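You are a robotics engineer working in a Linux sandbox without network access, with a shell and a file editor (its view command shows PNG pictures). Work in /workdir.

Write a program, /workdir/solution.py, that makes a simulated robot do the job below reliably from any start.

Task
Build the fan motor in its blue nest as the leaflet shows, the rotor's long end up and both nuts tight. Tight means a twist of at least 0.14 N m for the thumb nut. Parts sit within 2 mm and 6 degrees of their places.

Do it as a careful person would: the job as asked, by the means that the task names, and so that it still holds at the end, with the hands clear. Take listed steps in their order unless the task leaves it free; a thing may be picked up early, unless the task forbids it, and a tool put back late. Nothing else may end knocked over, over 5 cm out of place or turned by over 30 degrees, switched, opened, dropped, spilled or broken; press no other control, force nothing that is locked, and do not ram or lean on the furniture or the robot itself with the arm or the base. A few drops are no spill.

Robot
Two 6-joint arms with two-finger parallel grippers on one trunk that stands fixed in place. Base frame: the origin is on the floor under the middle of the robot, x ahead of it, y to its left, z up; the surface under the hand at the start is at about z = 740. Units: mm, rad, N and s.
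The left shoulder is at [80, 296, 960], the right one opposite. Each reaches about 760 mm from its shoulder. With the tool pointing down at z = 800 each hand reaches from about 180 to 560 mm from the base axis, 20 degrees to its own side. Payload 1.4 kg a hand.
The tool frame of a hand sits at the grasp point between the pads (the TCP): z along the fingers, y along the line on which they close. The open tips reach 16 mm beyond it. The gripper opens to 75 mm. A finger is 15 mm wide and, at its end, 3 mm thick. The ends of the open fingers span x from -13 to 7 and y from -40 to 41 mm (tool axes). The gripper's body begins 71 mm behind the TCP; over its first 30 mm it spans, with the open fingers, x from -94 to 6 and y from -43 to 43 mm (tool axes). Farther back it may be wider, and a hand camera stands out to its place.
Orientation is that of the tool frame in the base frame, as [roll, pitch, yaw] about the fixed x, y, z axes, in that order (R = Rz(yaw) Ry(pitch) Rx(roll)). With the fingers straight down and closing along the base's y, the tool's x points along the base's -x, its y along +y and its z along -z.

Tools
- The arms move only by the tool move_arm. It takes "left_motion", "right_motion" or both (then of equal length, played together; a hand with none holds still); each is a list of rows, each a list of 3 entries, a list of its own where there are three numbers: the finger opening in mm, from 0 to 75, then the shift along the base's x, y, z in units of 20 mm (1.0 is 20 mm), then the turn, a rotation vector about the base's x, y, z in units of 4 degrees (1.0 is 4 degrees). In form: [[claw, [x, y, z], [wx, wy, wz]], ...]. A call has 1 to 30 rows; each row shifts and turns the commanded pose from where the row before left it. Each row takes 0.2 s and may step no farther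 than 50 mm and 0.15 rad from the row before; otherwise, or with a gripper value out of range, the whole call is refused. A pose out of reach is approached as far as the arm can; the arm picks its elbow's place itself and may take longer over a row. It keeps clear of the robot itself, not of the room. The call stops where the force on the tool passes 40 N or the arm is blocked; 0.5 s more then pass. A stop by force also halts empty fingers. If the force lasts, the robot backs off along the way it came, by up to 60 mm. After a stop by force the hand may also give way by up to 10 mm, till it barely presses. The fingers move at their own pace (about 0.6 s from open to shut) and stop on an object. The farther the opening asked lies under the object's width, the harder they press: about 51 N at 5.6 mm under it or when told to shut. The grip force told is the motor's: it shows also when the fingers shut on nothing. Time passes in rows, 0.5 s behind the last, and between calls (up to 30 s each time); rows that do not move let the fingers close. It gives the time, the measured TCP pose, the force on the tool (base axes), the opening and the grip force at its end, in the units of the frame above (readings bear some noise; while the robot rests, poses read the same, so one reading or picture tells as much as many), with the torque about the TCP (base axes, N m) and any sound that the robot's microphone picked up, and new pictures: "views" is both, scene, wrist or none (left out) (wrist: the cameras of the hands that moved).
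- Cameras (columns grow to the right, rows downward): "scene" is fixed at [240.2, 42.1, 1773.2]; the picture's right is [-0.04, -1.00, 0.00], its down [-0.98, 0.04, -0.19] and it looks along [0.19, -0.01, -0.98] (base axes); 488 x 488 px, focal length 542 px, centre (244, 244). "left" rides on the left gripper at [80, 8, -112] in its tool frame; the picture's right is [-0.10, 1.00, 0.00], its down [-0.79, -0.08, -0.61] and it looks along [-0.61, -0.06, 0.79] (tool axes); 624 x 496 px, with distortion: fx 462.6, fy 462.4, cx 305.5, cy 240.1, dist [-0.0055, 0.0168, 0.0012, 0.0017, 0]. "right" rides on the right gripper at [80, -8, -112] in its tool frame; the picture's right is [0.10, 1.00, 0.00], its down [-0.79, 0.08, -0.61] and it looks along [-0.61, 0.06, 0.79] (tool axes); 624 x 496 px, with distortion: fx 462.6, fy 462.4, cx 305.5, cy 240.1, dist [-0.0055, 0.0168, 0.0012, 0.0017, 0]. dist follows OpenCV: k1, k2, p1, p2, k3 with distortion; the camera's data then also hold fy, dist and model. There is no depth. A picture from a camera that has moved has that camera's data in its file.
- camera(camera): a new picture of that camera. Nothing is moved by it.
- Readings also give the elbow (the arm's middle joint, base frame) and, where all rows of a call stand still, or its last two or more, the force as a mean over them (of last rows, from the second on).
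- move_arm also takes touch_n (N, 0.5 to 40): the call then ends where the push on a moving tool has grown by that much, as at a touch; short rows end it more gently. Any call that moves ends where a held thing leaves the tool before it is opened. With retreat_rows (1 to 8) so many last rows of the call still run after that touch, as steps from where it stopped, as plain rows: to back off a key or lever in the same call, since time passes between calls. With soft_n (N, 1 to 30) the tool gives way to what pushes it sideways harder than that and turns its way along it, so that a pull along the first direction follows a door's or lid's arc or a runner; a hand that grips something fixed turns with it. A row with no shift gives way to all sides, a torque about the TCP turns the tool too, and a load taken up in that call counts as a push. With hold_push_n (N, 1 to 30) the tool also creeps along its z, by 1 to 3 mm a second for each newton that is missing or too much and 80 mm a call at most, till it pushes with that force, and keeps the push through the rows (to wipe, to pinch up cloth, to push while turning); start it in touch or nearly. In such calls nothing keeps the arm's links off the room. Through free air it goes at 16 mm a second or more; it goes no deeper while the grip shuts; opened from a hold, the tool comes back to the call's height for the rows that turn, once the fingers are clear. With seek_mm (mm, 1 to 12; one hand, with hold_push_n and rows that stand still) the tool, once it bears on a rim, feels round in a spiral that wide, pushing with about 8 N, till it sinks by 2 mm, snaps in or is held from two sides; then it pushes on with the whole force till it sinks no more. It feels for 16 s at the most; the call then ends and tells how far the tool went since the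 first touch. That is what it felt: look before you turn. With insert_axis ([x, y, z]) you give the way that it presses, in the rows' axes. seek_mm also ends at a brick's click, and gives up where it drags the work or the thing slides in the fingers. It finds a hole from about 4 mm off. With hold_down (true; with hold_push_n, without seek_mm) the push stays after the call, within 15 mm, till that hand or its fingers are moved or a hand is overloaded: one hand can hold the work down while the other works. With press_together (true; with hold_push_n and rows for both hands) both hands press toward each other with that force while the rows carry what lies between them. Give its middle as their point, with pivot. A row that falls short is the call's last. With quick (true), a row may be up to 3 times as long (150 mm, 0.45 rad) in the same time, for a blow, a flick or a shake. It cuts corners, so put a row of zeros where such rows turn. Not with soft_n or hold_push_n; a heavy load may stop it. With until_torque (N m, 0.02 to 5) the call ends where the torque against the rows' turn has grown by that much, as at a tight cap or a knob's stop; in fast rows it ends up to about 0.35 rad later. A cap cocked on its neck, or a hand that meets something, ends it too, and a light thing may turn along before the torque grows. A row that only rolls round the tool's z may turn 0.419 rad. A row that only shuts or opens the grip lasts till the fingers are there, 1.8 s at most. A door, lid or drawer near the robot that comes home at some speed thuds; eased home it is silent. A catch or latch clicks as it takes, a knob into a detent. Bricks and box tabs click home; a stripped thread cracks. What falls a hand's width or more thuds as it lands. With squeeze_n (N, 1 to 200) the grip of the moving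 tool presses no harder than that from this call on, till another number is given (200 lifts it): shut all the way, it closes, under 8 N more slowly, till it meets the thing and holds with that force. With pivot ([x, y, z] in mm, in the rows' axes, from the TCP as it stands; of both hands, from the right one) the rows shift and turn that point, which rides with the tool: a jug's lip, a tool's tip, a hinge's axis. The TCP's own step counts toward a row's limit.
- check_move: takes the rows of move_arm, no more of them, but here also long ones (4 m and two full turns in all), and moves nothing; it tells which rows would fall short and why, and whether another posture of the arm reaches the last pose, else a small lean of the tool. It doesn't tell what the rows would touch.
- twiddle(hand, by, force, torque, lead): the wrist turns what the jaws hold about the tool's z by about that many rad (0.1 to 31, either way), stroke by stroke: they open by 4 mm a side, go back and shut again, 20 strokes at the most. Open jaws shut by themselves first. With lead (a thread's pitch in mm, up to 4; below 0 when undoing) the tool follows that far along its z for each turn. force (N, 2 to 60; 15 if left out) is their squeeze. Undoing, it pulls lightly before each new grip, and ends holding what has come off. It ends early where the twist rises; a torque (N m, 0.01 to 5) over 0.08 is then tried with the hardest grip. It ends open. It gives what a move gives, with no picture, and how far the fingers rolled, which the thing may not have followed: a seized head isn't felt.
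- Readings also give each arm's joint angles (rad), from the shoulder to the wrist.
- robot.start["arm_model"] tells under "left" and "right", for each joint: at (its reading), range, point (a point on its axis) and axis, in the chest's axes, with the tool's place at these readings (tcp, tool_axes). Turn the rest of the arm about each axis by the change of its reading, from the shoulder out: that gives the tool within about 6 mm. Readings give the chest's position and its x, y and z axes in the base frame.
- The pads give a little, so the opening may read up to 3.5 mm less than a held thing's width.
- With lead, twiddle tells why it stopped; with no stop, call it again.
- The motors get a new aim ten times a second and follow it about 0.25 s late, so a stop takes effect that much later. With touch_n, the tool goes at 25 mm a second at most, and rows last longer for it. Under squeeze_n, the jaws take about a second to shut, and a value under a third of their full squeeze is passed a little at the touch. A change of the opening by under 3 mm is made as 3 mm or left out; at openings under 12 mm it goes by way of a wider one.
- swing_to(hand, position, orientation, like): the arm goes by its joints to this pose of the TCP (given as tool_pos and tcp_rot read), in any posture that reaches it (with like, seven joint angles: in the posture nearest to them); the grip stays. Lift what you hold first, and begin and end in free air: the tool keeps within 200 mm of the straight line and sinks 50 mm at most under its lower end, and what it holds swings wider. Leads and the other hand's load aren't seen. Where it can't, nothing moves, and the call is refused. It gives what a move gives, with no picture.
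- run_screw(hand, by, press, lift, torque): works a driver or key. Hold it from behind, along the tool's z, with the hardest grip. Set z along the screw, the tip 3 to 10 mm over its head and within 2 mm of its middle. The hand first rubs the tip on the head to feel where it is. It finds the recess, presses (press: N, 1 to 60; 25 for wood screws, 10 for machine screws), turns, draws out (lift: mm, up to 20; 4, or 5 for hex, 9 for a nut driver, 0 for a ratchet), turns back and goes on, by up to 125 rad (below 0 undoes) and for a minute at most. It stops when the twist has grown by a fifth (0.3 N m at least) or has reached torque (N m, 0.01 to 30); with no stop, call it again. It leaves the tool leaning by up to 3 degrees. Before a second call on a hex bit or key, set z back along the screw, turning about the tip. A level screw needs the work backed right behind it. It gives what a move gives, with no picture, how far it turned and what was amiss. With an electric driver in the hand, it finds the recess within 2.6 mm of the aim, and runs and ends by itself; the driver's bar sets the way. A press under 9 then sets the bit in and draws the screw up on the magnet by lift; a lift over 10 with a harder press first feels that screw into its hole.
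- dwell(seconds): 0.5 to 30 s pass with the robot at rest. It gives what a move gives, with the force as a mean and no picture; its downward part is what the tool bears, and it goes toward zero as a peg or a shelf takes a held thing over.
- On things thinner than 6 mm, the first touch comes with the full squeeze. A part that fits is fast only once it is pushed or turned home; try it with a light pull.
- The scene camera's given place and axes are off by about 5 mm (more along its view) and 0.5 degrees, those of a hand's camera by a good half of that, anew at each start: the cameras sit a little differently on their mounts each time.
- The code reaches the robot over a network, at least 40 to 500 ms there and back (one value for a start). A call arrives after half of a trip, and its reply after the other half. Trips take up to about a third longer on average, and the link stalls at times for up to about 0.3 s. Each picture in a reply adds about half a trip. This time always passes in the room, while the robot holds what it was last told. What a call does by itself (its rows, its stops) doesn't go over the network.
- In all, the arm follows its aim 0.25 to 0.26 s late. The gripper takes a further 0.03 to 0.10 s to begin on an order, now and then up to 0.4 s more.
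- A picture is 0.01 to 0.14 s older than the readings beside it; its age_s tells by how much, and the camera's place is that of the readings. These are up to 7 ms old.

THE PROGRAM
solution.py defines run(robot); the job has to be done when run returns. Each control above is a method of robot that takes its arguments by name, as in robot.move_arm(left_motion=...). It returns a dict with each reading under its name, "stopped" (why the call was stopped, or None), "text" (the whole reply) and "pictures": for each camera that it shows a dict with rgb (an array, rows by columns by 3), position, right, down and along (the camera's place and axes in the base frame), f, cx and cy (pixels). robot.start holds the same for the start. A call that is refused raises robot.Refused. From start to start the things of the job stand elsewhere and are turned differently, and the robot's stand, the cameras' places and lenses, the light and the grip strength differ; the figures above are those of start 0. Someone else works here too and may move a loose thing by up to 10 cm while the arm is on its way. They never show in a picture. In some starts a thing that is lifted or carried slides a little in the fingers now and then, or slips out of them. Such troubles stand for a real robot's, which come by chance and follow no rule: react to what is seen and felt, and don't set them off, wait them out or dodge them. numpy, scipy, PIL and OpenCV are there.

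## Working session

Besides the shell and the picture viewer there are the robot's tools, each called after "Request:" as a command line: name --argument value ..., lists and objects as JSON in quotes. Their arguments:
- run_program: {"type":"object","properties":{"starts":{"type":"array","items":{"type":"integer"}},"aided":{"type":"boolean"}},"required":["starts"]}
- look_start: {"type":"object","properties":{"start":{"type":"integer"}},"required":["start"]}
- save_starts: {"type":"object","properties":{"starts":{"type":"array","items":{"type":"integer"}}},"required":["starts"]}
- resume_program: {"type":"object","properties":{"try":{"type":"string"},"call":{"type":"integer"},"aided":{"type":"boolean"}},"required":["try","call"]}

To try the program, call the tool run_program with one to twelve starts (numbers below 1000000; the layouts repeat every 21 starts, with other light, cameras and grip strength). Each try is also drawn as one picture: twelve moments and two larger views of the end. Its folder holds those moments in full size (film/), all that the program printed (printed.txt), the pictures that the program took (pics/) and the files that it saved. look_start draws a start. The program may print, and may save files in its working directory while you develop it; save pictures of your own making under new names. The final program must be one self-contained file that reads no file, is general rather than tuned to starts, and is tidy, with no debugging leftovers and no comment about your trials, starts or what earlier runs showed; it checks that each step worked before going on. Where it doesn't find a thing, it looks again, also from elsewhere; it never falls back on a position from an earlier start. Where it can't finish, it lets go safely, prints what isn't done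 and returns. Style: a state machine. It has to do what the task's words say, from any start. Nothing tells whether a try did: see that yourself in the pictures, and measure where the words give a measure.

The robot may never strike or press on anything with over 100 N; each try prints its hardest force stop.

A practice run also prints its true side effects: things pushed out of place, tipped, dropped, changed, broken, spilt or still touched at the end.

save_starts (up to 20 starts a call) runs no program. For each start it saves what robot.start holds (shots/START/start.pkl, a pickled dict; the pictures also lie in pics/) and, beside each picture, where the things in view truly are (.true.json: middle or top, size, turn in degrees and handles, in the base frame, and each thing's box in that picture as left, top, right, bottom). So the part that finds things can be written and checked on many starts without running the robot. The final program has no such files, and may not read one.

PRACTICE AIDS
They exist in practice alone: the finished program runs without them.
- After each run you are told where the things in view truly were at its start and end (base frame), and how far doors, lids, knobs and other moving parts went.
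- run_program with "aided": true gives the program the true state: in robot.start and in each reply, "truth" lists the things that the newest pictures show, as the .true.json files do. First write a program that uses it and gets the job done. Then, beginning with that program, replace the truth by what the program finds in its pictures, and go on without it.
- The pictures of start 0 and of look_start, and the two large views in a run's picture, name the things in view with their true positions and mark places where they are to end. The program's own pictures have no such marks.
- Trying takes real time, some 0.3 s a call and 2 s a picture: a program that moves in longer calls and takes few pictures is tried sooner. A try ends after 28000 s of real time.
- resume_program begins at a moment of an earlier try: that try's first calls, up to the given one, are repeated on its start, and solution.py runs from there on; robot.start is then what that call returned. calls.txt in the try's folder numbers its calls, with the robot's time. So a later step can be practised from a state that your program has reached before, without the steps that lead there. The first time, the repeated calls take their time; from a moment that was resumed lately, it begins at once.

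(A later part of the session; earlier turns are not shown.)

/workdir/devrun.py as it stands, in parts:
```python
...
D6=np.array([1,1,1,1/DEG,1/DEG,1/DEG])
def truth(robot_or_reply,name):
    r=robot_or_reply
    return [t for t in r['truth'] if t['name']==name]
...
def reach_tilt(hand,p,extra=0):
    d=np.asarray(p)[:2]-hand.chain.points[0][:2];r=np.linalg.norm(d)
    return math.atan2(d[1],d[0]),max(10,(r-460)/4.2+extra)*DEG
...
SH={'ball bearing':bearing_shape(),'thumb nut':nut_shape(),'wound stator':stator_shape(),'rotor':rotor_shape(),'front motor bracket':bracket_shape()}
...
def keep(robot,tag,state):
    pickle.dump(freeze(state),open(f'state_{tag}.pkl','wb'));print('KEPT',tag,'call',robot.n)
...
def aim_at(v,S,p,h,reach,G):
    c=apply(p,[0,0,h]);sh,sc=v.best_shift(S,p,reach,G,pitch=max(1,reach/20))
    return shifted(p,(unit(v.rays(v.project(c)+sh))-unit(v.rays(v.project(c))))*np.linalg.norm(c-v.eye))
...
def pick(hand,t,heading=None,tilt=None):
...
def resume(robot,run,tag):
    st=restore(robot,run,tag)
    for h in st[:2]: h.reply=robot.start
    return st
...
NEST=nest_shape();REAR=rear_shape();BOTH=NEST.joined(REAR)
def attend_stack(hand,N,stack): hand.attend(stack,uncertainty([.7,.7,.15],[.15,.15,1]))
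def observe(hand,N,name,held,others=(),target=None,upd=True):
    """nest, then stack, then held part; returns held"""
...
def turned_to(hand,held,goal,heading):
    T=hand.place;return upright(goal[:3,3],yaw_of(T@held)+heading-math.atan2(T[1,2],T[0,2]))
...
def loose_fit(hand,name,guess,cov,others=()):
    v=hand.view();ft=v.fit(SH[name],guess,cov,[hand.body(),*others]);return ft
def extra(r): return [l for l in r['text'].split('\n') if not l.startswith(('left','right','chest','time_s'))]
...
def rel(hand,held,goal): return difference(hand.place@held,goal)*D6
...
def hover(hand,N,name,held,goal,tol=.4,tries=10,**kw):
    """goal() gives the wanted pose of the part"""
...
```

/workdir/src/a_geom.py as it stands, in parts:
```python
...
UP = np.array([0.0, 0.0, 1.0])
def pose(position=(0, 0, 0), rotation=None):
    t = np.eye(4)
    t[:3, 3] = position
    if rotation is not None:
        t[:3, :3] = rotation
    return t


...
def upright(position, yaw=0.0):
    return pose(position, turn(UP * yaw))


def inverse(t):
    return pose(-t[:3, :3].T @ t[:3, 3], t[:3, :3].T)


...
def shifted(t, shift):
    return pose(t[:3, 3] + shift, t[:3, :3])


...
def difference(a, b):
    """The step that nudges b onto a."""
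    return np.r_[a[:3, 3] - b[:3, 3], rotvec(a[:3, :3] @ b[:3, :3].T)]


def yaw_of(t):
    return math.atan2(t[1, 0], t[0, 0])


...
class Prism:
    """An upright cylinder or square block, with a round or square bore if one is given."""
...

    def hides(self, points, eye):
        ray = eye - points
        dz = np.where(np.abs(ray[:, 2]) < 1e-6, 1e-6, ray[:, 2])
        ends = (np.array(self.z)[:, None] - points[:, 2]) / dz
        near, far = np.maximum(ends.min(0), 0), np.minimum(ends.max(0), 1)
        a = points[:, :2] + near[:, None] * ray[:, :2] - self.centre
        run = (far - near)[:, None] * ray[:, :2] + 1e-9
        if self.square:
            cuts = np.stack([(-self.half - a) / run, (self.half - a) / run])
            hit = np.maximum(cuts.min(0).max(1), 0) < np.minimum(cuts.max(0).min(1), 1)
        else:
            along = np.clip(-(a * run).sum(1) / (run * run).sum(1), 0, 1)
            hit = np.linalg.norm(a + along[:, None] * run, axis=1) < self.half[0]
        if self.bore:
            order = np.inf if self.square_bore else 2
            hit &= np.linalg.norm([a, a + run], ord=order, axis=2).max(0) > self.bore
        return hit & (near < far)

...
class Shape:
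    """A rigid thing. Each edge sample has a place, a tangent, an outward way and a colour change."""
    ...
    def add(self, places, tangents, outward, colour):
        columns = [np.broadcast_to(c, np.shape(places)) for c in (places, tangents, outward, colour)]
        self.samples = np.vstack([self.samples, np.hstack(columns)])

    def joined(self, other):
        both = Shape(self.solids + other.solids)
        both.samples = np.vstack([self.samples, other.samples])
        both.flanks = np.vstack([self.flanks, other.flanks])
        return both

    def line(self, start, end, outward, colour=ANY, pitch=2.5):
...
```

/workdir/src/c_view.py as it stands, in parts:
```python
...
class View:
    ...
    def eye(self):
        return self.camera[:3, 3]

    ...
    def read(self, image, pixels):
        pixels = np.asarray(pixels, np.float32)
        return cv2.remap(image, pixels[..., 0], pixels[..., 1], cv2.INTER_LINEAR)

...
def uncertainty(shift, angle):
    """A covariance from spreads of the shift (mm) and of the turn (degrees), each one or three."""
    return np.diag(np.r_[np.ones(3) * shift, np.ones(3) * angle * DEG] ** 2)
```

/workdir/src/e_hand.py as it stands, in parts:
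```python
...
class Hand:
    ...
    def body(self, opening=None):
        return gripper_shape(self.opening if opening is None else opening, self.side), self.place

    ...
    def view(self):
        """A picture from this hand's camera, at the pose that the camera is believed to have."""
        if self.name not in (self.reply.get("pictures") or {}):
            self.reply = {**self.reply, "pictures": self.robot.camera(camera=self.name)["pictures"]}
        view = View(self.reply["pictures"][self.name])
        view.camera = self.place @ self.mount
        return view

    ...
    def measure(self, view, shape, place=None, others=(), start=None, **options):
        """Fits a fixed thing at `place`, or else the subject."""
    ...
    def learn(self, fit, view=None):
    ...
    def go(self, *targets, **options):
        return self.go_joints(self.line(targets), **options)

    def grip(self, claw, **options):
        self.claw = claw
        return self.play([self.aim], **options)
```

```bash
cd /workdir; cat devrun.py; cat exp5.py; cat build.py; ls runs
```

```text
# ---- development harness
import pickle,time,os
np.set_printoptions(precision=2,suppress=True,linewidth=200)
D6=np.array([1,1,1,1/DEG,1/DEG,1/DEG])
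def truth(robot_or_reply,name):
    r=robot_or_reply
    return [t for t in r['truth'] if t['name']==name]
def tplace(t): return upright([*t['centre'][:2],t['foot_top_z'][0]],t['yaw']*DEG)
def first_nest(hand,N,S):
    v=hand.view();G=[hand.body()]
    sh,sc=v.best_shift(S,N,66,pitch=3)
    c=N[:3,3]+[0,0,10]
    s0=shifted(N,(unit(v.rays(v.project(c)+sh))-unit(v.rays(v.project(c))))*np.linalg.norm(c-v.eye))
    ft=hand.measure(v,S,N,start=s0,spreads=(8,6,6,4,4,3,2,1.5,1,.8,.8))
    return v,ft
def reach_tilt(hand,p,extra=0):
    d=np.asarray(p)[:2]-hand.chain.points[0][:2];r=np.linalg.norm(d)
    return math.atan2(d[1],d[0]),max(10,(r-460)/4.2+extra)*DEG
def calibrate(hand,N,S,verbose=True):
    hd,tl=reach_tilt(hand,N[:3,3])
    for k,(dh,dt,back,up) in enumerate([(0,0,10,125),(.5,.15,15,110),(-.5,.15,15,110),(0,-.25,70,130),(0,.3,10,100),(0,0,0,105)]):
        R=tool_axes(hd+dh,tl+dt);u=np.array([math.cos(hd+dh),math.sin(hd+dh),0])
        T=pose(N[:3,3]-u*(back+ (up-100)*1.0+30)+UP*up,R)
        hand.go(T,look=True)
        if k<2: v,ft=first_nest(hand,N,S)
        else: v=hand.view();ft=hand.measure(v,S,N,spreads=(6,4,3,2,1.5,1,.8,.8))
        if verbose: print('cal',hand.name,round(ft.agreement,2),ft.count,ft.step*D6,'miss',difference(hand.place,T)[:3])
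        if ft.good(): hand.learn(ft,v)
class Recorder:
    """Logs every call and reply (without pixels)."""
    def __init__(s,robot):
        s.robot=robot;s.Refused=robot.Refused;s.start=robot.start;s.log=[('start',{},s.slim(robot.start))];s.n=0
    def slim(s,r):
        r=dict(r)
        if r.get('pictures'): r['pictures']={k:{a:b for a,b in p.items() if a!='rgb'} for k,p in r['pictures'].items()}
        return r
    def __getattr__(s,name):
        if name.startswith('__'): raise AttributeError(name)
        def call(**kw):
            r=getattr(s.robot,name)(**kw);s.n+=1;s.log.append((name,kw,s.slim(r)));return r
        return call
    def save(s): pickle.dump(s.log,open('calls.pkl','wb'))
SH={'ball bearing':bearing_shape(),'thumb nut':nut_shape(),'wound stator':stator_shape(),'rotor':rotor_shape(),'front motor bracket':bracket_shape()}
def run(robot):
    rec=Recorder(robot)
    try: main(rec)
    finally: rec.save()
class P(pickle.Pickler):
    def persistent_id(s,o): return 'robot' if isinstance(o,Recorder) else None
def freeze(o):
    if isinstance(o,(list,tuple)): return type(o)(freeze(x) for x in o)
    if isinstance(o,dict): return {k:freeze(v) for k,v in o.items() if k not in('pictures',)}
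    if isinstance(o,Recorder): return ('__robot__',)
    if type(o).__module__ not in('builtins','numpy') and hasattr(o,'__dict__'): return ('__obj__',type(o).__name__,freeze(o.__dict__))
    return o
def thaw(o,robot):
    if isinstance(o,tuple) and len(o) and isinstance(o[0],str):
        if o[0]=='__robot__': return robot
        if o[0]=='__obj__':
            x=object.__new__(globals()[o[1]]);x.__dict__.update(thaw(o[2],robot));return x
    if isinstance(o,(list,tuple)): return type(o)(thaw(x,robot) for x in o)
    if isinstance(o,dict): return {k:thaw(v,robot) for k,v in o.items()}
    return o
def keep(robot,tag,state):
    pickle.dump(freeze(state),open(f'state_{tag}.pkl','wb'));print('KEPT',tag,'call',robot.n)
def restore(robot,run,tag): return thaw(pickle.load(open(f'/workdir/runs/{run}/state_{tag}.pkl','rb')),robot)
def aim_at(v,S,p,h,reach,G):
    c=apply(p,[0,0,h]);sh,sc=v.best_shift(S,p,reach,G,pitch=max(1,reach/20))
    return shifted(p,(unit(v.rays(v.project(c)+sh))-unit(v.rays(v.project(c))))*np.linalg.norm(c-v.eye))
# name: height of the lowest finger corner, how far the axis lies ahead of it, width, mass
GR={'ball bearing':(2.5,2,22,.012),'thumb nut':(4.5,2,18,.018),'wound stator':(11,6,58,.35),'rotor':(58,4,8,.17),'front motor bracket':(8,5,58,.05)}
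def grasp_pose(name,p,heading,tilt):
    z,ahead,w,m=GR[name];R=tool_axes(heading,tilt)
    corner=p[:3,3]+UP*z-ahead*np.array([math.cos(heading),math.sin(heading),0])
    return pose(corner-R@[6.5,0,16.4],R)
def see(hand,name,reach=0):
    S=SH[name];v=hand.view();h={'rotor':35,'wound stator':28,'front motor bracket':20}.get(name,8)
    st=aim_at(v,S,hand.subject,h,reach,[hand.body()]) if reach else None
    ft=hand.measure(v,S,start=st)
    print('  see',round(ft.agreement,2),ft.count,ft.step*D6,end=' ')
    if ft.good(): hand.learn(ft,v)
    print(hand.subject[:3,3])
def in_hand(hand,name,held,cov=None,others=()):
    v=hand.view();T=hand.place;R=np.kron(np.eye(2),T[:3,:3])
    cov=uncertainty([1.5,.7,1.5],[.5,1.5,.5]) if cov is None else cov
    ft=v.fit(SH[name],T@held,R@cov@R.T,[hand.body(),*others])
    new=inverse(T)@ft.place
    print('  held',round(ft.agreement,2),ft.count,'change',difference(new,held)*D6,'at',new[:3,3],'open',hand.opening)
    return new
def pick(hand,t,heading=None,tilt=None):
    name=t['name'];p=tplace(t);hd,tl=reach_tilt(hand,p[:3,3]);tilt=tl if tilt is None else tilt
    sq=GR[name][2]>50
    hand.attend(p,uncertainty([5,5,.1],[.05,.05,3 if sq else .01]))
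    def G():
        h=hd if heading is None else heading
        if sq: h=h+wrap(yaw_of(hand.subject)-h,math.pi/2)
        return grasp_pose(name,hand.subject,h,tilt)
    op=min(75,GR[name][2]+22);tall=45 if name=='rotor' else 0
    T=G();u=unit(T[:3,2]*[1,1,0])
    hand.go(pose([*hand.place[:2,3],900],hand.place[:3,:3]),pose([*(T[:3,3]-u*25)[:2],900],T[:3,:3]),shifted(T,UP*45-u*25),look=True)
    see(hand,name,30)
    hand.go(shifted(G(),UP*(25 if sq else 14)-u*(15 if tall else 3)),pace=20,claw=op,look=True);see(hand,name,8)
    hand.go(shifted(G(),UP*3),pace=10,look=True);see(hand,name)
    for k in range(4):
        print('  miss',difference(hand.place,G())*D6)
        if np.abs(difference(hand.place,G())[:3]).max()<1: break
        hand.go(G(),pace=10,look=True);see(hand,name)
    held=inverse(hand.place)@hand.subject;q0=hand.joints
    hand.grip(0,look=True);print('  closed',hand.opening,hand.reply[hand.name+'_finger_force'],(hand.joints-q0)*1e3)
    held=in_hand(hand,name,held);hand.load=GR[name][3];d0=hand.droop.copy()
    hand.go(shifted(hand.place,UP*25),pace=15,look=True);held=in_hand(hand,name,held)
    for dz in (20,-8,8,-8): T=shifted(hand.place,UP*dz);hand.go(T,pace=15);print('  lift miss',(hand.joints-hand.joints_for(T)[0])*1e3)
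    print('  droop change',(hand.droop-d0)*1e3,'JtF',hand.chain.jacobian(hand.joints)[2]*-9.81e-3,hand.reply[hand.name+'_ft_force'])
    return held
def see_nest(hand,N,bodies,others=()):
    v=hand.view();ft=hand.measure(v,nest_shape(),N,others=[*bodies,*others])
    print('  nest',round(ft.agreement,2),ft.count,ft.step*D6,end=' ')
    if ft.good(): hand.learn(ft,v)
def trim(hand,held,goal,N,name,others=(),tol=.3,tries=8):
    for k in range(tries):
        see_nest(hand,N,[(SH[name],hand.place@held)],others)
        part=hand.place@held;err=difference(goal,part);print('err',err*D6)
        J=(lever(part[:3,3]-hand.place[:3,3])@hand.chain.jacobian(hand.joints))[:2,3:5]
        dq=np.linalg.solve(J,err[:2]);act=np.abs(dq)*np.linalg.norm(J,axis=0)>tol
        if not act.any(): return
        q=hand.joints.copy();q[3:5]+=dq*act;hand.go_joints([q],look=True)
def resume(robot,run,tag):
    st=restore(robot,run,tag)
    for h in st[:2]: h.reply=robot.start
    return st
def lever_of(hand,p): return lever(p-hand.place[:3,3])@hand.chain.jacobian(hand.joints)
def trim(hand,held,goal,N,name,others=(),tol=.3,tries=8,quiet=False):
    for k in range(tries):
        v=hand.view();ft=hand.measure(v,nest_shape(),N,others=[(SH[name],hand.place@held),*others])
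        if ft.good(): hand.learn(ft,v)
        part=hand.place@held;J=lever_of(hand,part[:3,3]);slide=J[:3,1]/J[2,1]
        err=difference(goal,part);e=err[:3]-slide*err[2]
        if not quiet: print('   trim',round(ft.agreement,2),e[:2],err[2:]*D6[2:])
        Jw=(J[:3,3:5]-np.outer(slide,J[2,3:5]))[:2]
        dq=np.linalg.solve(Jw,e[:2]);act=np.abs(dq)*np.linalg.norm(Jw,axis=0)>tol
        if not act.any(): return k
        q=hand.joints.copy();q[3:5]+=dq*act;hand.go_joints([q],look=True)
    return -1
NEST=nest_shape();REAR=rear_shape();BOTH=NEST.joined(REAR)
def attend_stack(hand,N,stack): hand.attend(stack,uncertainty([.7,.7,.15],[.15,.15,1]))
def observe(hand,N,name,held,others=(),target=None,upd=True):
    """nest, then stack, then held part; returns held"""
    v=hand.view();H=[(SH[name],hand.place@held)] if name else []
    O=[*H,(REAR,hand.subject if target is None else N),*others]
    f1=hand.measure(v,NEST,N,others=O)
    if not f1.good(.8):
        hand.doubt[LOCAL,LOCAL]+=uncertainty(3,.7)
        f0=hand.measure(v,NEST,N,others=O,start=aim_at(v,NEST,N,10,30,[hand.body(),*O]),spreads=(6,6,4,4,3,2,1.5,1,.8,.8))
        if f0.agreement>f1.agreement: f1=f0
        else: f1=hand.measure(v,NEST,N,others=O)
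    if f1.good(): hand.learn(f1,v)
    hand.doubt[SUBJECT,SUBJECT]+=uncertainty([.3,.3,.1],[.1,.1,.3])
    H=[(SH[name],hand.place@held)] if name else []
    f2=hand.measure(v,target or REAR,others=[*H,(NEST,N),*others])
    if f2.good(.5,15): hand.learn(f2,v)
    a=0
    if name and upd:
        T=hand.place;R=np.kron(np.eye(2),T[:3,:3])
        f3=v.fit(SH[name],T@held,R@uncertainty([.3,.1,.3],[.1,.5,.1])@R.T,[hand.body(),(target or REAR,hand.subject),*others],spreads=(3,2,1.5,1,.8))
        if f3.good(): held=inverse(T)@f3.place
        a=f3.agreement
    hand.last=(round(f1.agreement,2),round(f2.agreement,2),round(a,2))
    return held
def turned_to(hand,held,goal,heading):
    T=hand.place;return upright(goal[:3,3],yaw_of(T@held)+heading-math.atan2(T[1,2],T[0,2]))
def sync(hand,robot):
    hand.take(robot.start);hand.command=hand.read;hand.aim=hand.joints
def loose_fit(hand,name,guess,cov,others=()):
    v=hand.view();ft=v.fit(SH[name],guess,cov,[hand.body(),*others]);return ft
def extra(r): return [l for l in r['text'].split('\n') if not l.startswith(('left','right','chest','time_s'))]
def big_observe(hand,N):
    v,ft=first_nest(hand,N,BOTH)
    if ft.good(): hand.learn(ft,v)
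    return ft
def rel(hand,held,goal): return difference(hand.place@held,goal)*D6
def push_aim(hand,q,point,force):
    return q-hand.droop+(lever(point-hand.place[:3,3])@hand.chain.jacobian(q))[:3].T@np.asarray(force,float)*1e-3/STIFFNESS
def hover(hand,N,name,held,goal,tol=.4,tries=10,**kw):
    """goal() gives the wanted pose of the part"""
    for k in range(tries):
        held=observe(hand,N,name,held,**kw);e=difference(goal(),hand.place@held)
        print('   hover',e*D6,hand.last)
        if abs(e[2])>1.5 or np.abs(e[3:]).max()>.8*DEG or np.linalg.norm(e[:2])>4:
            hand.go(goal()@inverse(held),pace=6,look=True);continue
        J=lever_of(hand,(hand.place@held)[:3,3])[:2,3:5];dq=np.linalg.solve(J,e[:2]);act=np.abs(dq)*np.linalg.norm(J,axis=0)>tol
        if not act.any(): break
        q=hand.joints.copy();q[3:5]+=dq*act;hand.go_joints([q],look=True)
    return held
def main(robot):
    L,R,tr,N,held,k=resume(robot,'016_start0','st');name='wound stator'
    G=lambda z,off=(0,0):shifted(L.subject@upright([0,0,z],k*math.pi/2),[*off,0])
    rng=np.random.default_rng(0)
    for i in range(10):
        off=rng.uniform(-1.5,1.5,2)*(i>0)
        L.free=True;L.go(G(76,off)@inverse(held),pace=6,look=True);held=observe(L,N,name,held)
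        L.go(G(72.5,off)@inverse(held),pace=3,look=True);held=observe(L,N,name,held);a=rel(L,held,G(70.5))
        L.free=False;L.go(shifted(L.place,UP*(-a[2]-6)),pace=1.5,look=True);held=observe(L,N,name,held)
        print(off,'from',a,'to',rel(L,held,G(70.5)),L.last,'stack',difference(L.subject,N)[[0,1,5]]*D6[[0,1,5]],L.reply['left_ft_force'])
        L.go(shifted(L.place,UP*12),pace=3)
import sys,glob
# build.py [extra file]: joins the sources into solution.py
fs=sorted(glob.glob('/workdir/src/[a-y]_*.py'))+(sys.argv[1:] or ['/workdir/src/z_main.py'])
open('/workdir/solution.py','w').write(''.join(open(f).read() for f in fs))
002_start1
003_start0
004_start9
005_start0
005_start2
005_start4
006_start2
007_start0
008_start0
009_start0
010_start0
011_start0
012_start0
013_start0
014_start0
015_start0
016_start0
017_start0
```

View /workdir/start0/pics/000_scene.png

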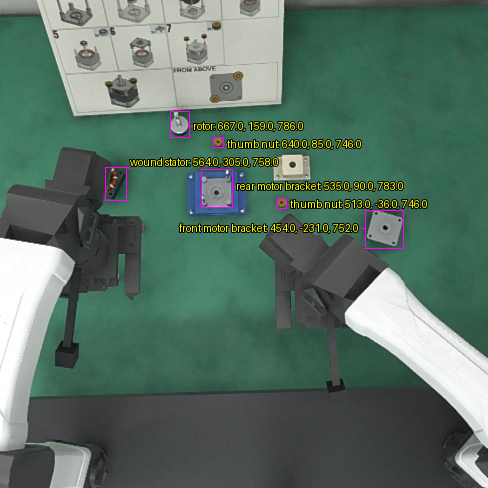

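```bash
cd /workdir; cat runs/016_start0/calls.txt | tail -30 | cut -c1-200; ls runs/016_start0 runs/016_start0/pics | head -80; cat exp6.py; cat dev.py; cat tile.py
```

```text
46 86.3 s move_arm
47 88.5 s move_arm
48 90.8 s move_arm
49 94.8 s move_arm
50 96.4 s move_arm
51 98.0 s move_arm
52 99.2 s move_arm
53 102.1 s move_arm
54 103.7 s move_arm
55 105.4 s move_arm
56 106.7 s move_arm
57 108.2 s move_arm
58 109.5 s move_arm
59 110.8 s move_arm
60 112.3 s move_arm
61 113.5 s move_arm
62 114.9 s move_arm
63 116.1 s move_arm
64 117.5 s move_arm
65 120.6 s move_arm
66 122.8 s move_arm
67 124.4 s move_arm
68 126.2 s move_arm
69 127.7 s move_arm
70 129.7 s move_arm
71 131.1 s move_arm
72 132.2 s move_arm
73 133.4 s move_arm
74 134.6 s move_arm
75 135.7 s move_arm
runs/016_start0:
calls.pkl
calls.txt
film
film.png
pics
printed.txt
solution.py
state_st.pkl

runs/016_start0/pics:
069_left.json
069_left.png
072_left.json
072_left.png
074_left.json
074_left.png
075_left.json
075_left.png
076_left.json
076_left.png
077_left.json
077_left.png
079_left.json
079_left.png
080_left.json
080_left.png
081_left.json
081_left.png
087_left.json
087_left.png
088_left.json
088_left.png
090_left.json
090_left.png
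091_left.json
091_left.png
092_left.json
092_left.png
093_left.json
093_left.png
095_left.json
095_left.png
096_left.json
096_left.png
097_left.json
097_left.png
098_left.json
098_left.png
099_left.json
099_left.png
def main(robot):
    L,R,tr,N,held,goal=resume(robot,'009_start0','b1');name='ball bearing'
    L.go(shifted(L.place,UP*80));q0=L.joints.copy();rng=np.random.default_rng(0);out=[]
    droop=np.array([0,5,0,5,0,0])*1e-3
    for act,n in (([3,4,5],70),([0,1],40),([2],30)):
        m=np.zeros(6);m[act]=1
        for k in range(n):
            q=L.joints.copy();s=np.where(np.abs(q-q0)>.01,-np.sign(q-q0),rng.choice([-1,1],6))
            st=s*m*(FRICTION*.8+rng.uniform(0,1,6)*np.array([10,20,20,26,26,26])*1e-3)
            L.play([q-droop,q-droop+st,q-droop+st]);out.append((m,q,st,L.joints-q))
    pickle.dump(out,open('steps.pkl','wb'))
import pickle, json, sys, glob, os
for f in sorted(glob.glob('/workdir/src/[a-y]_*.py')): exec(compile(open(f).read(),f,'exec'))
np.set_printoptions(precision=2,suppress=True,linewidth=200)
def load_pic(path):
    d=json.load(open(path[:-4]+'.json')); d['rgb']=cv2.imread(path)[:,:,::-1]; return d
def draw(view,bodies,others=(),box=None,sc=3,gam=0.8,flip=True):
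    im=(255*(view.rgb/255)**gam).astype(np.uint8)[:,:,::-1]
    pts=[]
    for i,(s,p) in enumerate(bodies):
        l,n,c=view.edges(s,p,[b for j,b in enumerate(bodies) if j!=i]+list(others))
        if len(l)==0: continue
        px=view.project(apply(p,l)); o,w=view.match(px,n,c,0.8); pts.append(np.c_[px,w])
    pts=np.vstack(pts) if pts else np.zeros((0,3))
    if box is None:
        box=[*np.maximum(pts[:,:2].min(0)-15,0).astype(int),*np.minimum(pts[:,:2].max(0)+15,view.size).astype(int)] if len(pts) else [0,0,*view.size]
    x0,y0,x1,y1=box
    c=cv2.resize(im[y0:y1,x0:x1],None,fx=sc,fy=sc,interpolation=cv2.INTER_CUBIC)
    for u,v,w in pts:
        cv2.circle(c,(int(((u-x0+.5)*sc-.5)*16),int(((v-y0+.5)*sc-.5)*16)),int(16*(1.0 if sc>2 else 0.7)),(0,255,255) if w>0.25 else (0,0,255),-1,cv2.LINE_AA,4)
    return c[::-1,::-1].copy() if flip else c
def sheet(ims,out,W=1800):
    rows=[];cur=[];w=0
    for i in ims:
        if w+i.shape[1]>W and cur: rows.append(cur);cur=[];w=0
        cur.append(i);w+=i.shape[1]+2
    rows.append(cur);R=[]
    for r in rows:
        H=max(i.shape[0] for i in r);R.append(np.hstack([np.pad(i,((0,H-i.shape[0]+2),(0,2),(0,0))) for i in r]))
    W=max(r.shape[1] for r in R)
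    cv2.imwrite(out,np.vstack([np.pad(r,((0,0),(0,W-r.shape[1]),(0,0))) for r in R]))
def dims_fit(make,D,free,data,spreads=(2,1.5,1,1,0.8,0.8),prior=0.7,verbose=True):
    """data: list of [view,place,cov,prior_place,others]; joint fit of dimensions and poses"""
    D=dict(D);D0=dict(D)
    for sp in spreads:
        S=make(D);n=len(free);H=np.eye(n)/prior**2*0.05;g=np.zeros(n);back=[]
        Sd=[make({**D,k:D[k]+1e-3}) for k in free]
        for d in data:
            v,place,cov,pp,oth=d
            eye=apply(inverse(place),v.eye);rows=S.edges(eye)
            l,nr,c=v.edges(S,place,oth)
            idx=[np.argmin(np.abs(rows[:,:3]-x).sum(1)) for x in l]
            P=apply(place,l);px=v.project(P);o,w=v.match(px,nr,c,sp)
            pull=np.stack([((v.project(P+0.01*a)-px)*nr).sum(1)/0.01 for a in np.eye(3)],1)
            Jp=np.hstack([pull,np.cross(P-place[:3,3],pull)])
            Jd=[]
            for s2 in Sd:
                r2=s2.edges(eye)
                Jd.append((((r2[idx,:3]-l)/1e-3@place[:3,:3].T)*pull).sum(1) if len(r2)==len(rows) else np.zeros(len(l)))
            Jd=np.array(Jd).T;K=np.linalg.inv(cov)
            A=Jp.T@(Jp*w[:,None])+K;B=Jp.T@(Jd*w[:,None]);b=Jp.T@(w*o)+K@difference(pp,place)
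            Ai=np.linalg.inv(A);H+=Jd.T@(Jd*w[:,None])-B.T@Ai@B;g+=Jd.T@(w*o)-B.T@Ai@b;back.append((Ai,B,b))
        x=np.linalg.solve(H,g)
        for k,dx in zip(free,x):D[k]+=dx
        for d,(Ai,B,b) in zip(data,back): d[1]=nudged(d[1],Ai@(b-B@x))
    if verbose:
        sd=np.sqrt(np.diag(np.linalg.inv(H)))*0.5
        print('  '.join(f'{k}={D[k]:.2f}({s:.2f})' for k,s in zip(free,sd)))
    return D
def read_tool(r,h): return pose(r[h+'_tool_pos'],Rotation.from_euler('xyz',r[h+'_tcp_rot']).as_matrix())
def finger_cal(r,h):
    v=View(r['pictures'][h]);cam=inverse(read_tool(r,h))@v.camera;v.camera=cam
    S=gripper_shape(r[h+'_opening'],1 if h=='left' else -1);S.solids=[];p=np.eye(4);best=None
    for dz in (-4,0,4):
        p0=shifted(p,v.camera[:3,2]*dz);sh,sc=v.best_shift(S,p0,30)
        if best is None or sc>best[0]: best=(sc,shifted(p0,(v.rays(v.centre+sh)-v.rays(v.centre))*130))
    ft=v.fit(S,p,uncertainty(3,.25),start=best[1],spreads=(6,4,4,3,2,1.5,1,.8))
    return inverse(ft.place)@cam,ft
D6=np.array([1,1,1,1/DEG,1/DEG,1/DEG])
import sys,cv2,numpy as np
# tile.py out cols scale rot files...
out,cols,sc,rot=sys.argv[1],int(sys.argv[2]),float(sys.argv[3]),int(sys.argv[4])
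ims=[]
for f in sys.argv[5:]:
    im=cv2.imread(f)
    if rot and 'scene' not in f: im=im[::-1,::-1]
    im=cv2.resize(im,(int(624*sc),int(496*sc)),interpolation=cv2.INTER_CUBIC if sc>1 else cv2.INTER_AREA).copy()
    cv2.putText(im,f.split('/')[-1][:-4],(4,14),0,0.5,(0,255,255),1)
    ims.append(im)
while len(ims)%cols: ims.append(np.zeros_like(ims[0]))
cv2.imwrite(out,np.vstack([np.hstack(ims[i:i+cols]) for i in range(0,len(ims),cols)]))
```

```bash
cd /workdir; cat > exp7.py <<'EOF'
def main(robot):
    L,R,tr,N,held,k=resume(robot,'016_start0','st');name='wound stator'
    G=lambda z,off=(0,0):shifted(L.subject@upright([0,0,z],k*math.pi/2),[*off,0])
    for i in range(5):
        L.free=True;L.go(G(76)@inverse(held),pace=6,look=True);held=observe(L,N,name,held)
        L.go(G(72.5)@inverse(held),pace=3,look=True);held=observe(L,N,name,held);a=rel(L,held,G(70.5))
        L.free=False;L.go(shifted(L.place,UP*(-a[2]-6)),pace=1.5,look=True);held=observe(L,N,name,held)
        b=rel(L,held,G(70.5));print('from',a,'to',b,L.last)
        if b[2]<-2.5: break
        L.go(shifted(L.place,UP*12),pace=3)
    for z in (58,50,42,34,26,20,16):
        st=L.go(G(z)@inverse(held),pace=3,look=True);held=observe(L,N,name,held)
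        print(z,st,rel(L,held,G(22)),L.last,L.reply['left_ft_force'],'stack',difference(L.subject,N)*D6)
    L.go(shifted(L.place,UP*0.5))
    L.load=0;L.grip(75,look=True);L.droop[:]=[0,.005,0,.005,0,0];L.free=True
    L.go(shifted(L.place,UP*70),pace=15,look=True)
    stat=G(22)
    v=L.view();ft=L.measure(v,NEST,N,others=[(SH[name],stat)],start=aim_at(v,NEST,N,10,30,[L.body()]));L.learn(ft,v)
    ft=loose_fit(L,name,stat,uncertainty(2,1));print('stator',ft.agreement,difference(ft.place,N)*D6)
    print([ (t['name'],t['centre'],t['foot_top_z']) for t in L.reply['truth']])
    stat=ft.place
    keep(robot,'st_done',(L,R,tr,N,stat))
    print([(t['name'],t['centre']) for t in tr])
    t=[t for t in tr if t['name']=='rotor'][0]
    held=pick(L,t)
    keep(robot,'ro',(L,R,tr,N,stat,held))
EOF
python build.py devrun.py exp7.py
```

```text
(no output)
```

Request:
resume_program --try "016_start0" --call 75 --aided true

```text
start 0: the program ran to its end; ended at 180 s after 26 calls; force stops 0; side effects: mo rotor is still touched; picture: runs/018_start0/film.png
truly, at the start (base frame, mm): ball bearing middle [375.0, 290.0, 743.0], turned 59.0 degrees; ball bearing middle [471.0, 242.0, 743.0], turned 153.0 degrees; wound stator middle [564.0, 305.0, 758.0], turned -24.0 degrees; rotor middle [667.0, 159.0, 786.0], turned -28.0 degrees; front motor bracket middle [454.0, -231.0, 752.0], turned 71.0 degrees; thumb nut middle [640.0, 85.0, 746.0], turned -143.0 degrees; thumb nut middle [513.0, -36.0, 746.0], turned 20.0 degrees; rear motor bracket middle [535.0, 90.0, 783.0], turned -90.0 degrees
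truly, at the end (base frame, mm): ball bearing middle [535.0, 90.0, 757.0], turned 117.0 degrees; wound stator middle [536.0, 89.0, 780.0], turned 0.0 degrees; rotor middle [645.0, 165.0, 793.0], turned -28.0 degrees; front motor bracket middle [454.0, -231.0, 752.0], turned 71.0 degrees; thumb nut middle [640.0, 85.0, 746.0], turned -143.0 degrees; thumb nut middle [513.0, -36.0, 746.0], turned 20.0 degrees; rear motor bracket middle [535.0, 90.0, 783.0], turned -90.0 degrees; motor leaflet middle [810.0, 169.0, 873.0], turned -88.0 degrees
 -0.04  0.32  0.36 -0.41  0.41]
26 None [ 0.19 -0.08  3.5  -0.01  0.11 -0.27] (0.94, 0.72, 0.87) [0.6, -0.3, -1.9] stack [ 0.35 -0.04  0.24  0.34 -0.27  0.44]
20 None [ 0.3  -0.08  0.78  0.12  0.01 -0.01] (0.94, 0.78, 0.86) [-1.0, 0.7, -0.9] stack [ 0.25 -0.04  0.16  0.3  -0.21  0.53]
16 None [ 0.49 -0.13  0.59  0.11  0.05 -0.12] (0.93, 0.78, 0.87) [-1.5, 0.6, 2.5] stack [ 0.16 -0.09  0.1   0.27 -0.2   0.61]
stator 0.8105726872246696 [ 0.13 -0.6  23.1  -0.    0.55  0.64]
[('wound stator', [536.0, 89.0, 780.0], [762.0, 798.0]), ('rotor', [667.0, 159.0, 786.0], [740.0, 833.0]), ('front motor bracket', [454.0, -231.0, 752.0], [740.0, 764.0]), ('thumb nut', [640.0, 85.0, 746.0], [740.0, 752.0]), ('thumb nut', [513.0, -36.0, 746.0], [740.0, 752.0]), ('rear motor bracket', [535.0, 90.0, 783.0], [748.0, 818.0]), ('motor leaflet', [810.0, 169.0, 873.0], [740.0, 1005.0])]
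KEPT st_done call 13
[('ball bearing', [375.0, 290.0, 743.0]), ('ball bearing', [471.0, 242.0, 743.0]), ('wound stator', [564.0, 305.0, 758.0]), ('rotor', [667.0, 159.0, 786.0]), ('front motor bracket', [454.0, -231.0, 752.0]), ('thumb nut', [640.0, 85.0, 746.0]), ('thumb nut', [513.0, -36.0, 746.0]), ('rear motor bracket', [535.0, 90.0, 783.0])]
  see 0.8 204 [ 1.26  1.53 -0.39  0.02  0.01  0.01] [668.27 160.46 739.99]
  see 0.78 251 [ 0.09 -0.05  0.14  0.01  0.01 -0.  ] [668.33 160.42 739.99]
  see 0.83 251 [ 0.03 -0.19  0.16  0.01  0.01  0.  ] [668.33 160.36 739.99]
  miss [ 1.24 -2.04  4.55 -0.04 -0.48 -0.25]
  see 0.76 251 [-0.06 -1.21  0.51 -0.02 -0.   -0.03] [668.4  159.93 740.  ]
  miss [-1.66  1.59 -3.81  0.06  0.26 -0.12]
  see 0.78 251 [ 0.02 -0.28  0.25 -0.03 -0.    0.  ] [668.38 159.91 740.  ]
  miss [-0.01  1.7   0.19  0.11 -0.03  0.16]
  see 0.77 251 [-0.46 -0.21 -0.47 -0.01  0.02 -0.  ] [668.27 159.9  740.  ]
  miss [ 1.24  0.9   1.97 -0.11 -0.11  0.01]
  see 0.78 251 [ 0.12 -0.2   0.24 -0.01  0.    0.  ] [668.27 159.91 740.  ]
  closed 7.0 51.6 [ 0.05  1.62  0.72 -3.17 -3.44 -0.26]
  held 0.82 216 change [-0.53  1.42  0.08  0.26  0.38 -0.21] at [40.11 -0.57 63.64] open 7.0
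  held 0.81 218 change [-0.03 -0.06 -0.08  0.09 -0.1  -0.07] at [40.08 -0.63 63.55] open 7.0
  lift miss [ 0.07  9.64 -8.01 20.46 -0.1   0.2 ]
  lift miss [0.26 3.   4.89 4.13 0.07 0.09]
  lift miss [-0.26  4.36 11.09  6.66 -2.08  0.27]
  lift miss [ 0.07 -3.65  7.99 -6.1  -1.28  0.05]
  droop change [ 0.   13.32  5.4  17.58  0.    0.  ] JtF [ 0.    5.67  3.49  1.07  0.02 -0.01] [0.9, -0.2, 0.5]
KEPT ro call 26
```

```bash
cd /workdir; head -12 runs/018_start0/printed.txt; ls runs/018_start0/pics/*.png | tr '\n' ' '; tail -3 runs/018_start0/calls.txt; python tile.py tmp/t.png 3 0.8 1 $(ls runs/018_start0/pics/*.png | tail -12 | awk 'NR%2==0')
```

```text
from [ 1.44  0.62  0.61 -0.01 -0.21  0.05] to [ 0.11  0.5  -6.77  0.11  0.14  0.07] (0.94, 0.79, 0.89)
58 None [-0.98  0.07 34.97  0.15  0.66 -0.21] (0.99, 0.78, 0.9) [-2.6, 2.0, -2.4] stack [ 0.48  0.04  0.35  0.14 -0.51  0.27]
50 None [ 0.26  0.05 28.93  0.05  0.26 -0.11] (0.99, 0.78, 0.87) [1.1, -0.2, -1.5] stack [ 0.47 -0.12  0.39  0.15 -0.56  0.3 ]
42 None [-0.27  0.24 19.81  0.02  0.34 -0.07] (0.98, 0.79, 0.89) [0.9, 0.1, -2.1] stack [ 0.4  -0.13  0.38  0.28 -0.45  0.26]
34 None [ 0.3  -0.1  13.57 -0.05  0.25 -0.26] (0.95, 0.8, 0.87) [5.7, -1.7, -2.8] stack [ 0.39 -0.04  0.32  0.36 -0.41  0.41]
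26 None [ 0.19 -0.08  3.5  -0.01  0.11 -0.27] (0.94, 0.72, 0.87) [0.6, -0.3, -1.9] stack [ 0.35 -0.04  0.24  0.34 -0.27  0.44]
20 None [ 0.3  -0.08  0.78  0.12  0.01 -0.01] (0.94, 0.78, 0.86) [-1.0, 0.7, -0.9] stack [ 0.25 -0.04  0.16  0.3  -0.21  0.53]
16 None [ 0.49 -0.13  0.59  0.11  0.05 -0.12] (0.93, 0.78, 0.87) [-1.5, 0.6, 2.5] stack [ 0.16 -0.09  0.1   0.27 -0.2   0.61]
stator 0.8105726872246696 [ 0.13 -0.6  23.1  -0.    0.55  0.64]
[('wound stator', [536.0, 89.0, 780.0], [762.0, 798.0]), ('rotor', [667.0, 159.0, 786.0], [740.0, 833.0]), ('front motor bracket', [454.0, -231.0, 752.0], [740.0, 764.0]), ('thumb nut', [640.0, 85.0, 746.0], [740.0, 752.0]), ('thumb nut', [513.0, -36.0, 746.0], [740.0, 752.0]), ('rear motor bracket', [535.0, 90.0, 783.0], [748.0, 818.0]), ('motor leaflet', [810.0, 169.0, 873.0], [740.0, 1005.0])]
KEPT st_done call 13
[('ball bearing', [375.0, 290.0, 743.0]), ('ball bearing', [471.0, 242.0, 743.0]), ('wound stator', [564.0, 305.0, 758.0]), ('rotor', [667.0, 159.0, 786.0]), ('front motor bracket', [454.0, -231.0, 752.0]), ('thumb nut', [640.0, 85.0, 746.0]), ('thumb nut', [513.0, -36.0, 746.0]), ('rear motor bracket', [535.0, 90.0, 783.0])]
runs/018_start0/pics/102_left.png runs/018_start0/pics/103_left.png runs/018_start0/pics/104_left.png runs/018_start0/pics/105_left.png runs/018_start0/pics/107_left.png runs/018_start0/pics/108_left.png runs/018_start0/pics/109_left.png runs/018_start0/pics/110_left.png runs/018_start0/pics/111_left.png runs/018_start0/pics/113_left.png runs/018_start0/pics/114_left.png runs/018_start0/pics/116_left.png runs/018_start0/pics/117_left.png runs/018_start0/pics/118_left.png runs/018_start0/pics/120_left.png runs/018_start0/pics/121_left.png runs/018_start0/pics/122_left.png runs/018_start0/pics/123_left.png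 runs/018_start0/pics/124_left.png runs/018_start0/pics/125_left.png runs/018_start0/pics/127_left.png runs/018_start0/pics/128_left.png 99 176.9 s move_arm
100 178.3 s move_arm
101 179.7 s move_arm
```

View /workdir/tmp/t.png

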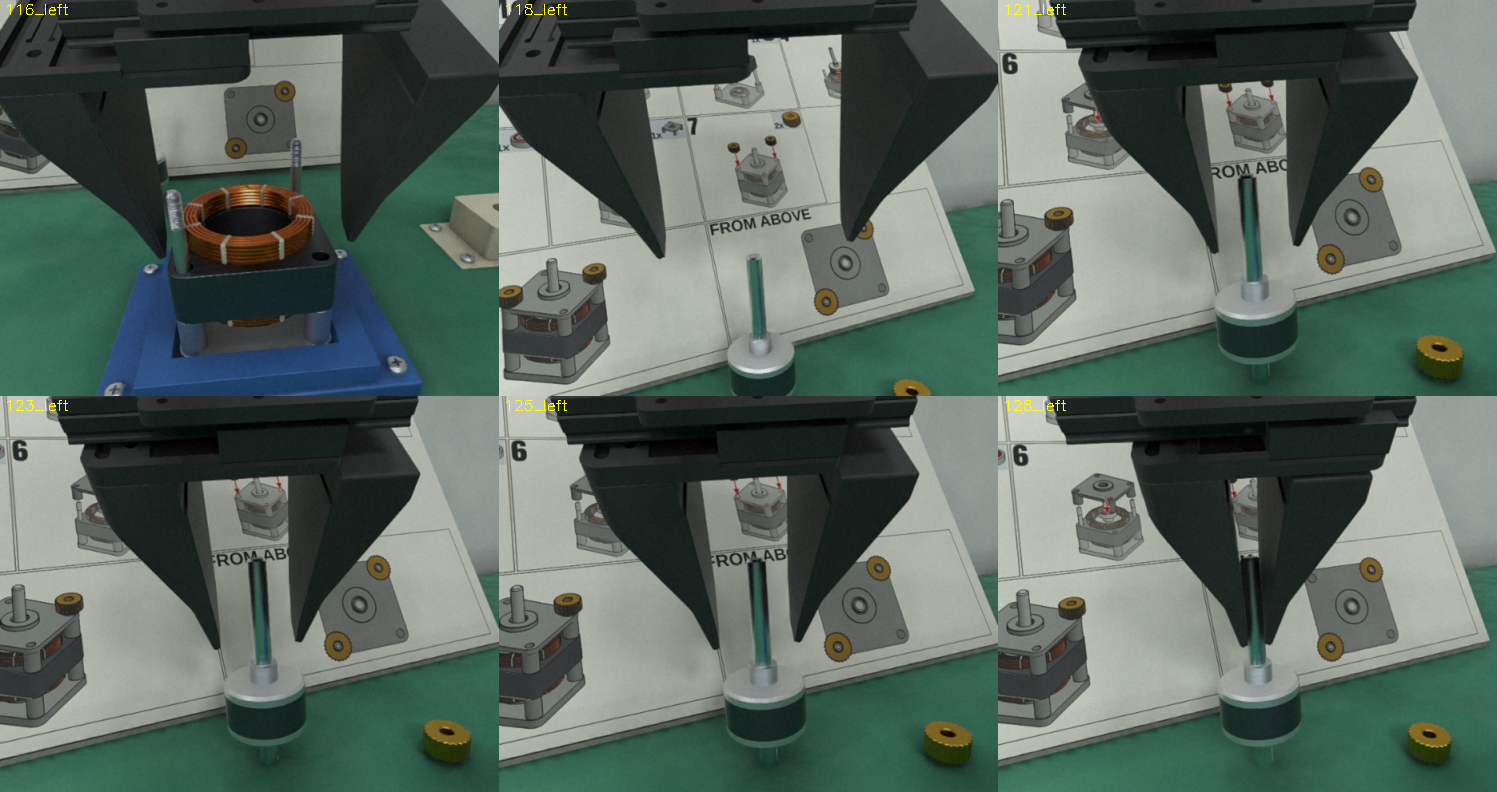

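```bash
cd /workdir; python - <<'EOF'
s=open('src/a_geom.py').read()
s=s.replace('''    def joined(self, other):
        both = Shape(self.solids + other.solids)
        both.samples = np.vstack([self.samples, other.samples])
        both.flanks = np.vstack([self.flanks, other.flanks])
        return both
''','''    def joined(self, other, height=0.0):
        """This shape with another one, whose origin lies `height` above this one's."""
        both = Shape(self.solids + [solid.raised(height) for solid in other.solids])
        both.samples = np.vstack([self.samples, other.samples + height * np.eye(12)[2]])
        both.flanks = np.vstack([self.flanks, other.flanks + height * np.eye(7)[2]])
        return both
''')
s=s.replace('''    def hides(self, points, eye):
        ray = eye - points
        dz =''','''    def raised(self, height):
        return Prism(self.half, np.add(self.z, height), self.centre, self.bore, self.square, self.square_bore)

    def hides(self, points, eye):
        ray = eye - points
        dz =''')
open('src/a_geom.py','w').write(s)
EOF
cat > exp8.py <<'EOF'
def main(robot):
    L,R,tr,N,stat,held=resume(robot,'018_start0','ro');name='rotor'
    ST=REAR.joined(SH['wound stator'],22)
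    attend_stack(L,N,shifted(stat,-23*UP)@upright([0,0,0],-round(yaw_of(inverse(N)@stat)/(math.pi/2))*math.pi/2))
    hd,tl=reach_tilt(L,N[:3,3])
    G=lambda z:turned_to(L,held,L.subject@pose([0,0,z]),hd)
    L.go(shifted(L.place,UP*95),G(100)@inverse(held),look=True)
    held=observe(L,N,name,held,target=ST);print(L.last,rel(L,held,G(100)))
    L.go(G(65)@inverse(held),pace=15,look=True);held=observe(L,N,name,held,target=ST);print(L.last,rel(L,held,G(65)))
    held=hover(L,N,name,held,lambda:G(42),target=ST)
    keep(robot,'ro2',(L,R,tr,N,held))
    for z in (36,32,28,24,20,16,12,8,4):
        L.free=z>33
        st=L.go(G(z)@inverse(held),pace=2,look=True);held=observe(L,N,name,held,target=ST)
        print(z,st,rel(L,held,G(0)),L.last,L.reply['left_ft_force'],'stack',difference(L.subject,N)*D6,extra(L.reply)[1:],[(t['centre'],t['foot_top_z']) for t in truth(L.reply,name)])
    keep(robot,'ro3',(L,R,tr,N,held))
EOF
python build.py devrun.py exp8.py
```

```text
(no output)
```

Request:
resume_program --try "018_start0" --call 101 --aided true

```text
start 0: the program ran to its end; ended at 217 s after 21 calls; force stops 0; side effects: mo rotor is still touched; picture: runs/019_start0/film.png
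truly, at the start (base frame, mm): ball bearing middle [375.0, 290.0, 743.0], turned 59.0 degrees; ball bearing middle [471.0, 242.0, 743.0], turned 153.0 degrees; wound stator middle [564.0, 305.0, 758.0], turned -24.0 degrees; rotor middle [667.0, 159.0, 786.0], turned -28.0 degrees; front motor bracket middle [454.0, -231.0, 752.0], turned 71.0 degrees; thumb nut middle [640.0, 85.0, 746.0], turned -143.0 degrees; thumb nut middle [513.0, -36.0, 746.0], turned 20.0 degrees; rear motor bracket middle [535.0, 90.0, 783.0], turned -90.0 degrees
truly, at the end (base frame, mm): wound stator middle [536.0, 90.0, 780.0], turned 0.0 degrees; rotor middle [536.0, 90.0, 796.0], turned -39.0 degrees; front motor bracket middle [454.0, -231.0, 752.0], turned 71.0 degrees; thumb nut middle [513.0, -36.0, 746.0], turned 20.0 degrees; rear motor bracket middle [535.0, 90.0, 783.0], turned -90.0 degrees; motor leaflet middle [810.0, 169.0, 873.0], turned -88.0 degrees
(0.0, 0.81, 0.88) [-0.69  1.59  0.76 -0.24  0.35  0.58]
(0.52, 0.86, 0.84) [-0.6  -0.72 -3.34  0.42  0.91  0.47]
   hover [  0.36   0.67 -19.63  -0.49  -1.04  -0.72] (0.67, 0.86, 0.84)
   hover [ 1.84  0.87  0.86 -0.1   0.08 -0.  ] (0.5, 0.86, 0.9)
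   hover [ 1.09  0.9   0.58 -0.1   0.16 -0.13] (0.47, 0.87, 0.88)
   hover [ 0.92  0.76  0.48 -0.12  0.14 -0.2 ] (0.53, 0.89, 0.89)
   hover [-1.23  1.04 -0.6  -0.17  0.51 -0.5 ] (0.55, 0.89, 0.89)
   hover [ 0.36 -1.33  0.41 -0.66  0.16 -1.1 ] (0.53, 0.86, 0.88)
   hover [ 0.65  1.16 -0.06 -0.17 -0.03  0.8 ] (0.37, 0.88, 0.89)
   hover [ 1.16 -0.44  0.22 -0.44 -0.07  0.32] (0.32, 0.87, 0.92)
   hover [ 1.08 -0.43  0.12 -0.5  -0.01  0.33] (0.51, 0.9, 0.9)
   hover [ 0.88 -0.19  0.12 -0.47  0.04  0.33] (0.53, 0.86, 0.89)
KEPT ro2 call 12
36 None [-0.13 -0.44 36.64 -0.34 -0.21 -1.67] (0.58, 0.87, 0.87) [-0.5, -0.4, -0.3] stack [ 0.65 -0.68  0.5  -0.04  0.48 -0.09] [] [([534.0, 90.0, 824.0], [777.0, 871.0])]
32 None [ 0.74  0.77 33.3  -0.45 -0.21  0.05] (0.55, 0.85, 0.84) [-3.3, 3.0, -0.2] stack [ 0.64 -0.68  0.5  -0.04  0.47 -0.08] [] [([534.0, 91.0, 820.0], [773.0, 867.0])]
28 None [ 1.25 -0.07 29.49 -0.35 -0.36  0.19] (0.53, 0.87, 0.85) [-3.7, 2.2, -0.3] stack [ 0.64 -0.69  0.5  -0.03  0.47 -0.08] [] [([535.0, 90.0, 816.0], [770.0, 863.0])]
24 None [ 0.76 -0.3  24.74 -0.1  -0.34  0.22] (0.55, 0.88, 0.91) [-3.2, 1.8, -0.9] stack [ 0.64 -0.68  0.5  -0.04  0.47 -0.07] [] [([535.0, 90.0, 812.0], [765.0, 859.0])]
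20 None [ 0.53 -0.51 20.74 -0.12 -0.54  0.2 ] (0.64, 0.86, 0.94) [-6.5, 3.2, 0.2] stack [ 0.21 -0.23  0.75 -0.04  0.31  0.1 ] [] [([535.0, 90.0, 807.0], [761.0, 854.0])]
16 None [ 0.3  -0.19 16.89  0.25 -0.19  0.16] (0.7, 0.84, 0.9) [-4.3, 1.1, -1.3] stack [ 0.2  -0.27  0.74 -0.08  0.12  0.14] [] [([535.0, 90.0, 804.0], [757.0, 850.0])]
12 None [ 0.41 -0.23 13.32  0.11 -0.46  0.22] (0.67, 0.85, 0.96) [-1.7, 0.0, -0.2] stack [ 0.23 -0.31  0.65 -0.1   0.03  0.23] [] [([535.0, 90.0, 800.0], [753.0, 847.0])]
8 None [ 0.29 -0.24  9.7  -0.16 -0.57 -0.05] (0.74, 0.82, 0.96) [-4.7, 0.5, -1.1] stack [ 0.27 -0.32  0.61 -0.03 -0.01  0.34] [] [([535.0, 90.0, 796.0], [750.0, 843.0])]
4 None [ 0.69 -0.48  9.64 -0.34 -0.65 -0.2 ] (0.75, 0.83, 0.96) [-5.9, 2.8, 1.4] stack [ 0.31 -0.37  0.55  0.   -0.01  0.36] [] [([536.0, 90.0, 796.0], [750.0, 843.0])]
KEPT ro3 call 21
```

```bash
cd /workdir; ls runs/019_start0/pics/*.png | wc -l; python tile.py tmp/t.png 3 0.8 1 $(ls runs/019_start0/pics/*.png | awk 'NR==1||NR==2||NR==8||NR==14||NR==17||NR==21'); tail -1 runs/019_start0/calls.txt
```

```text
21
122 216.8 s move_arm
```

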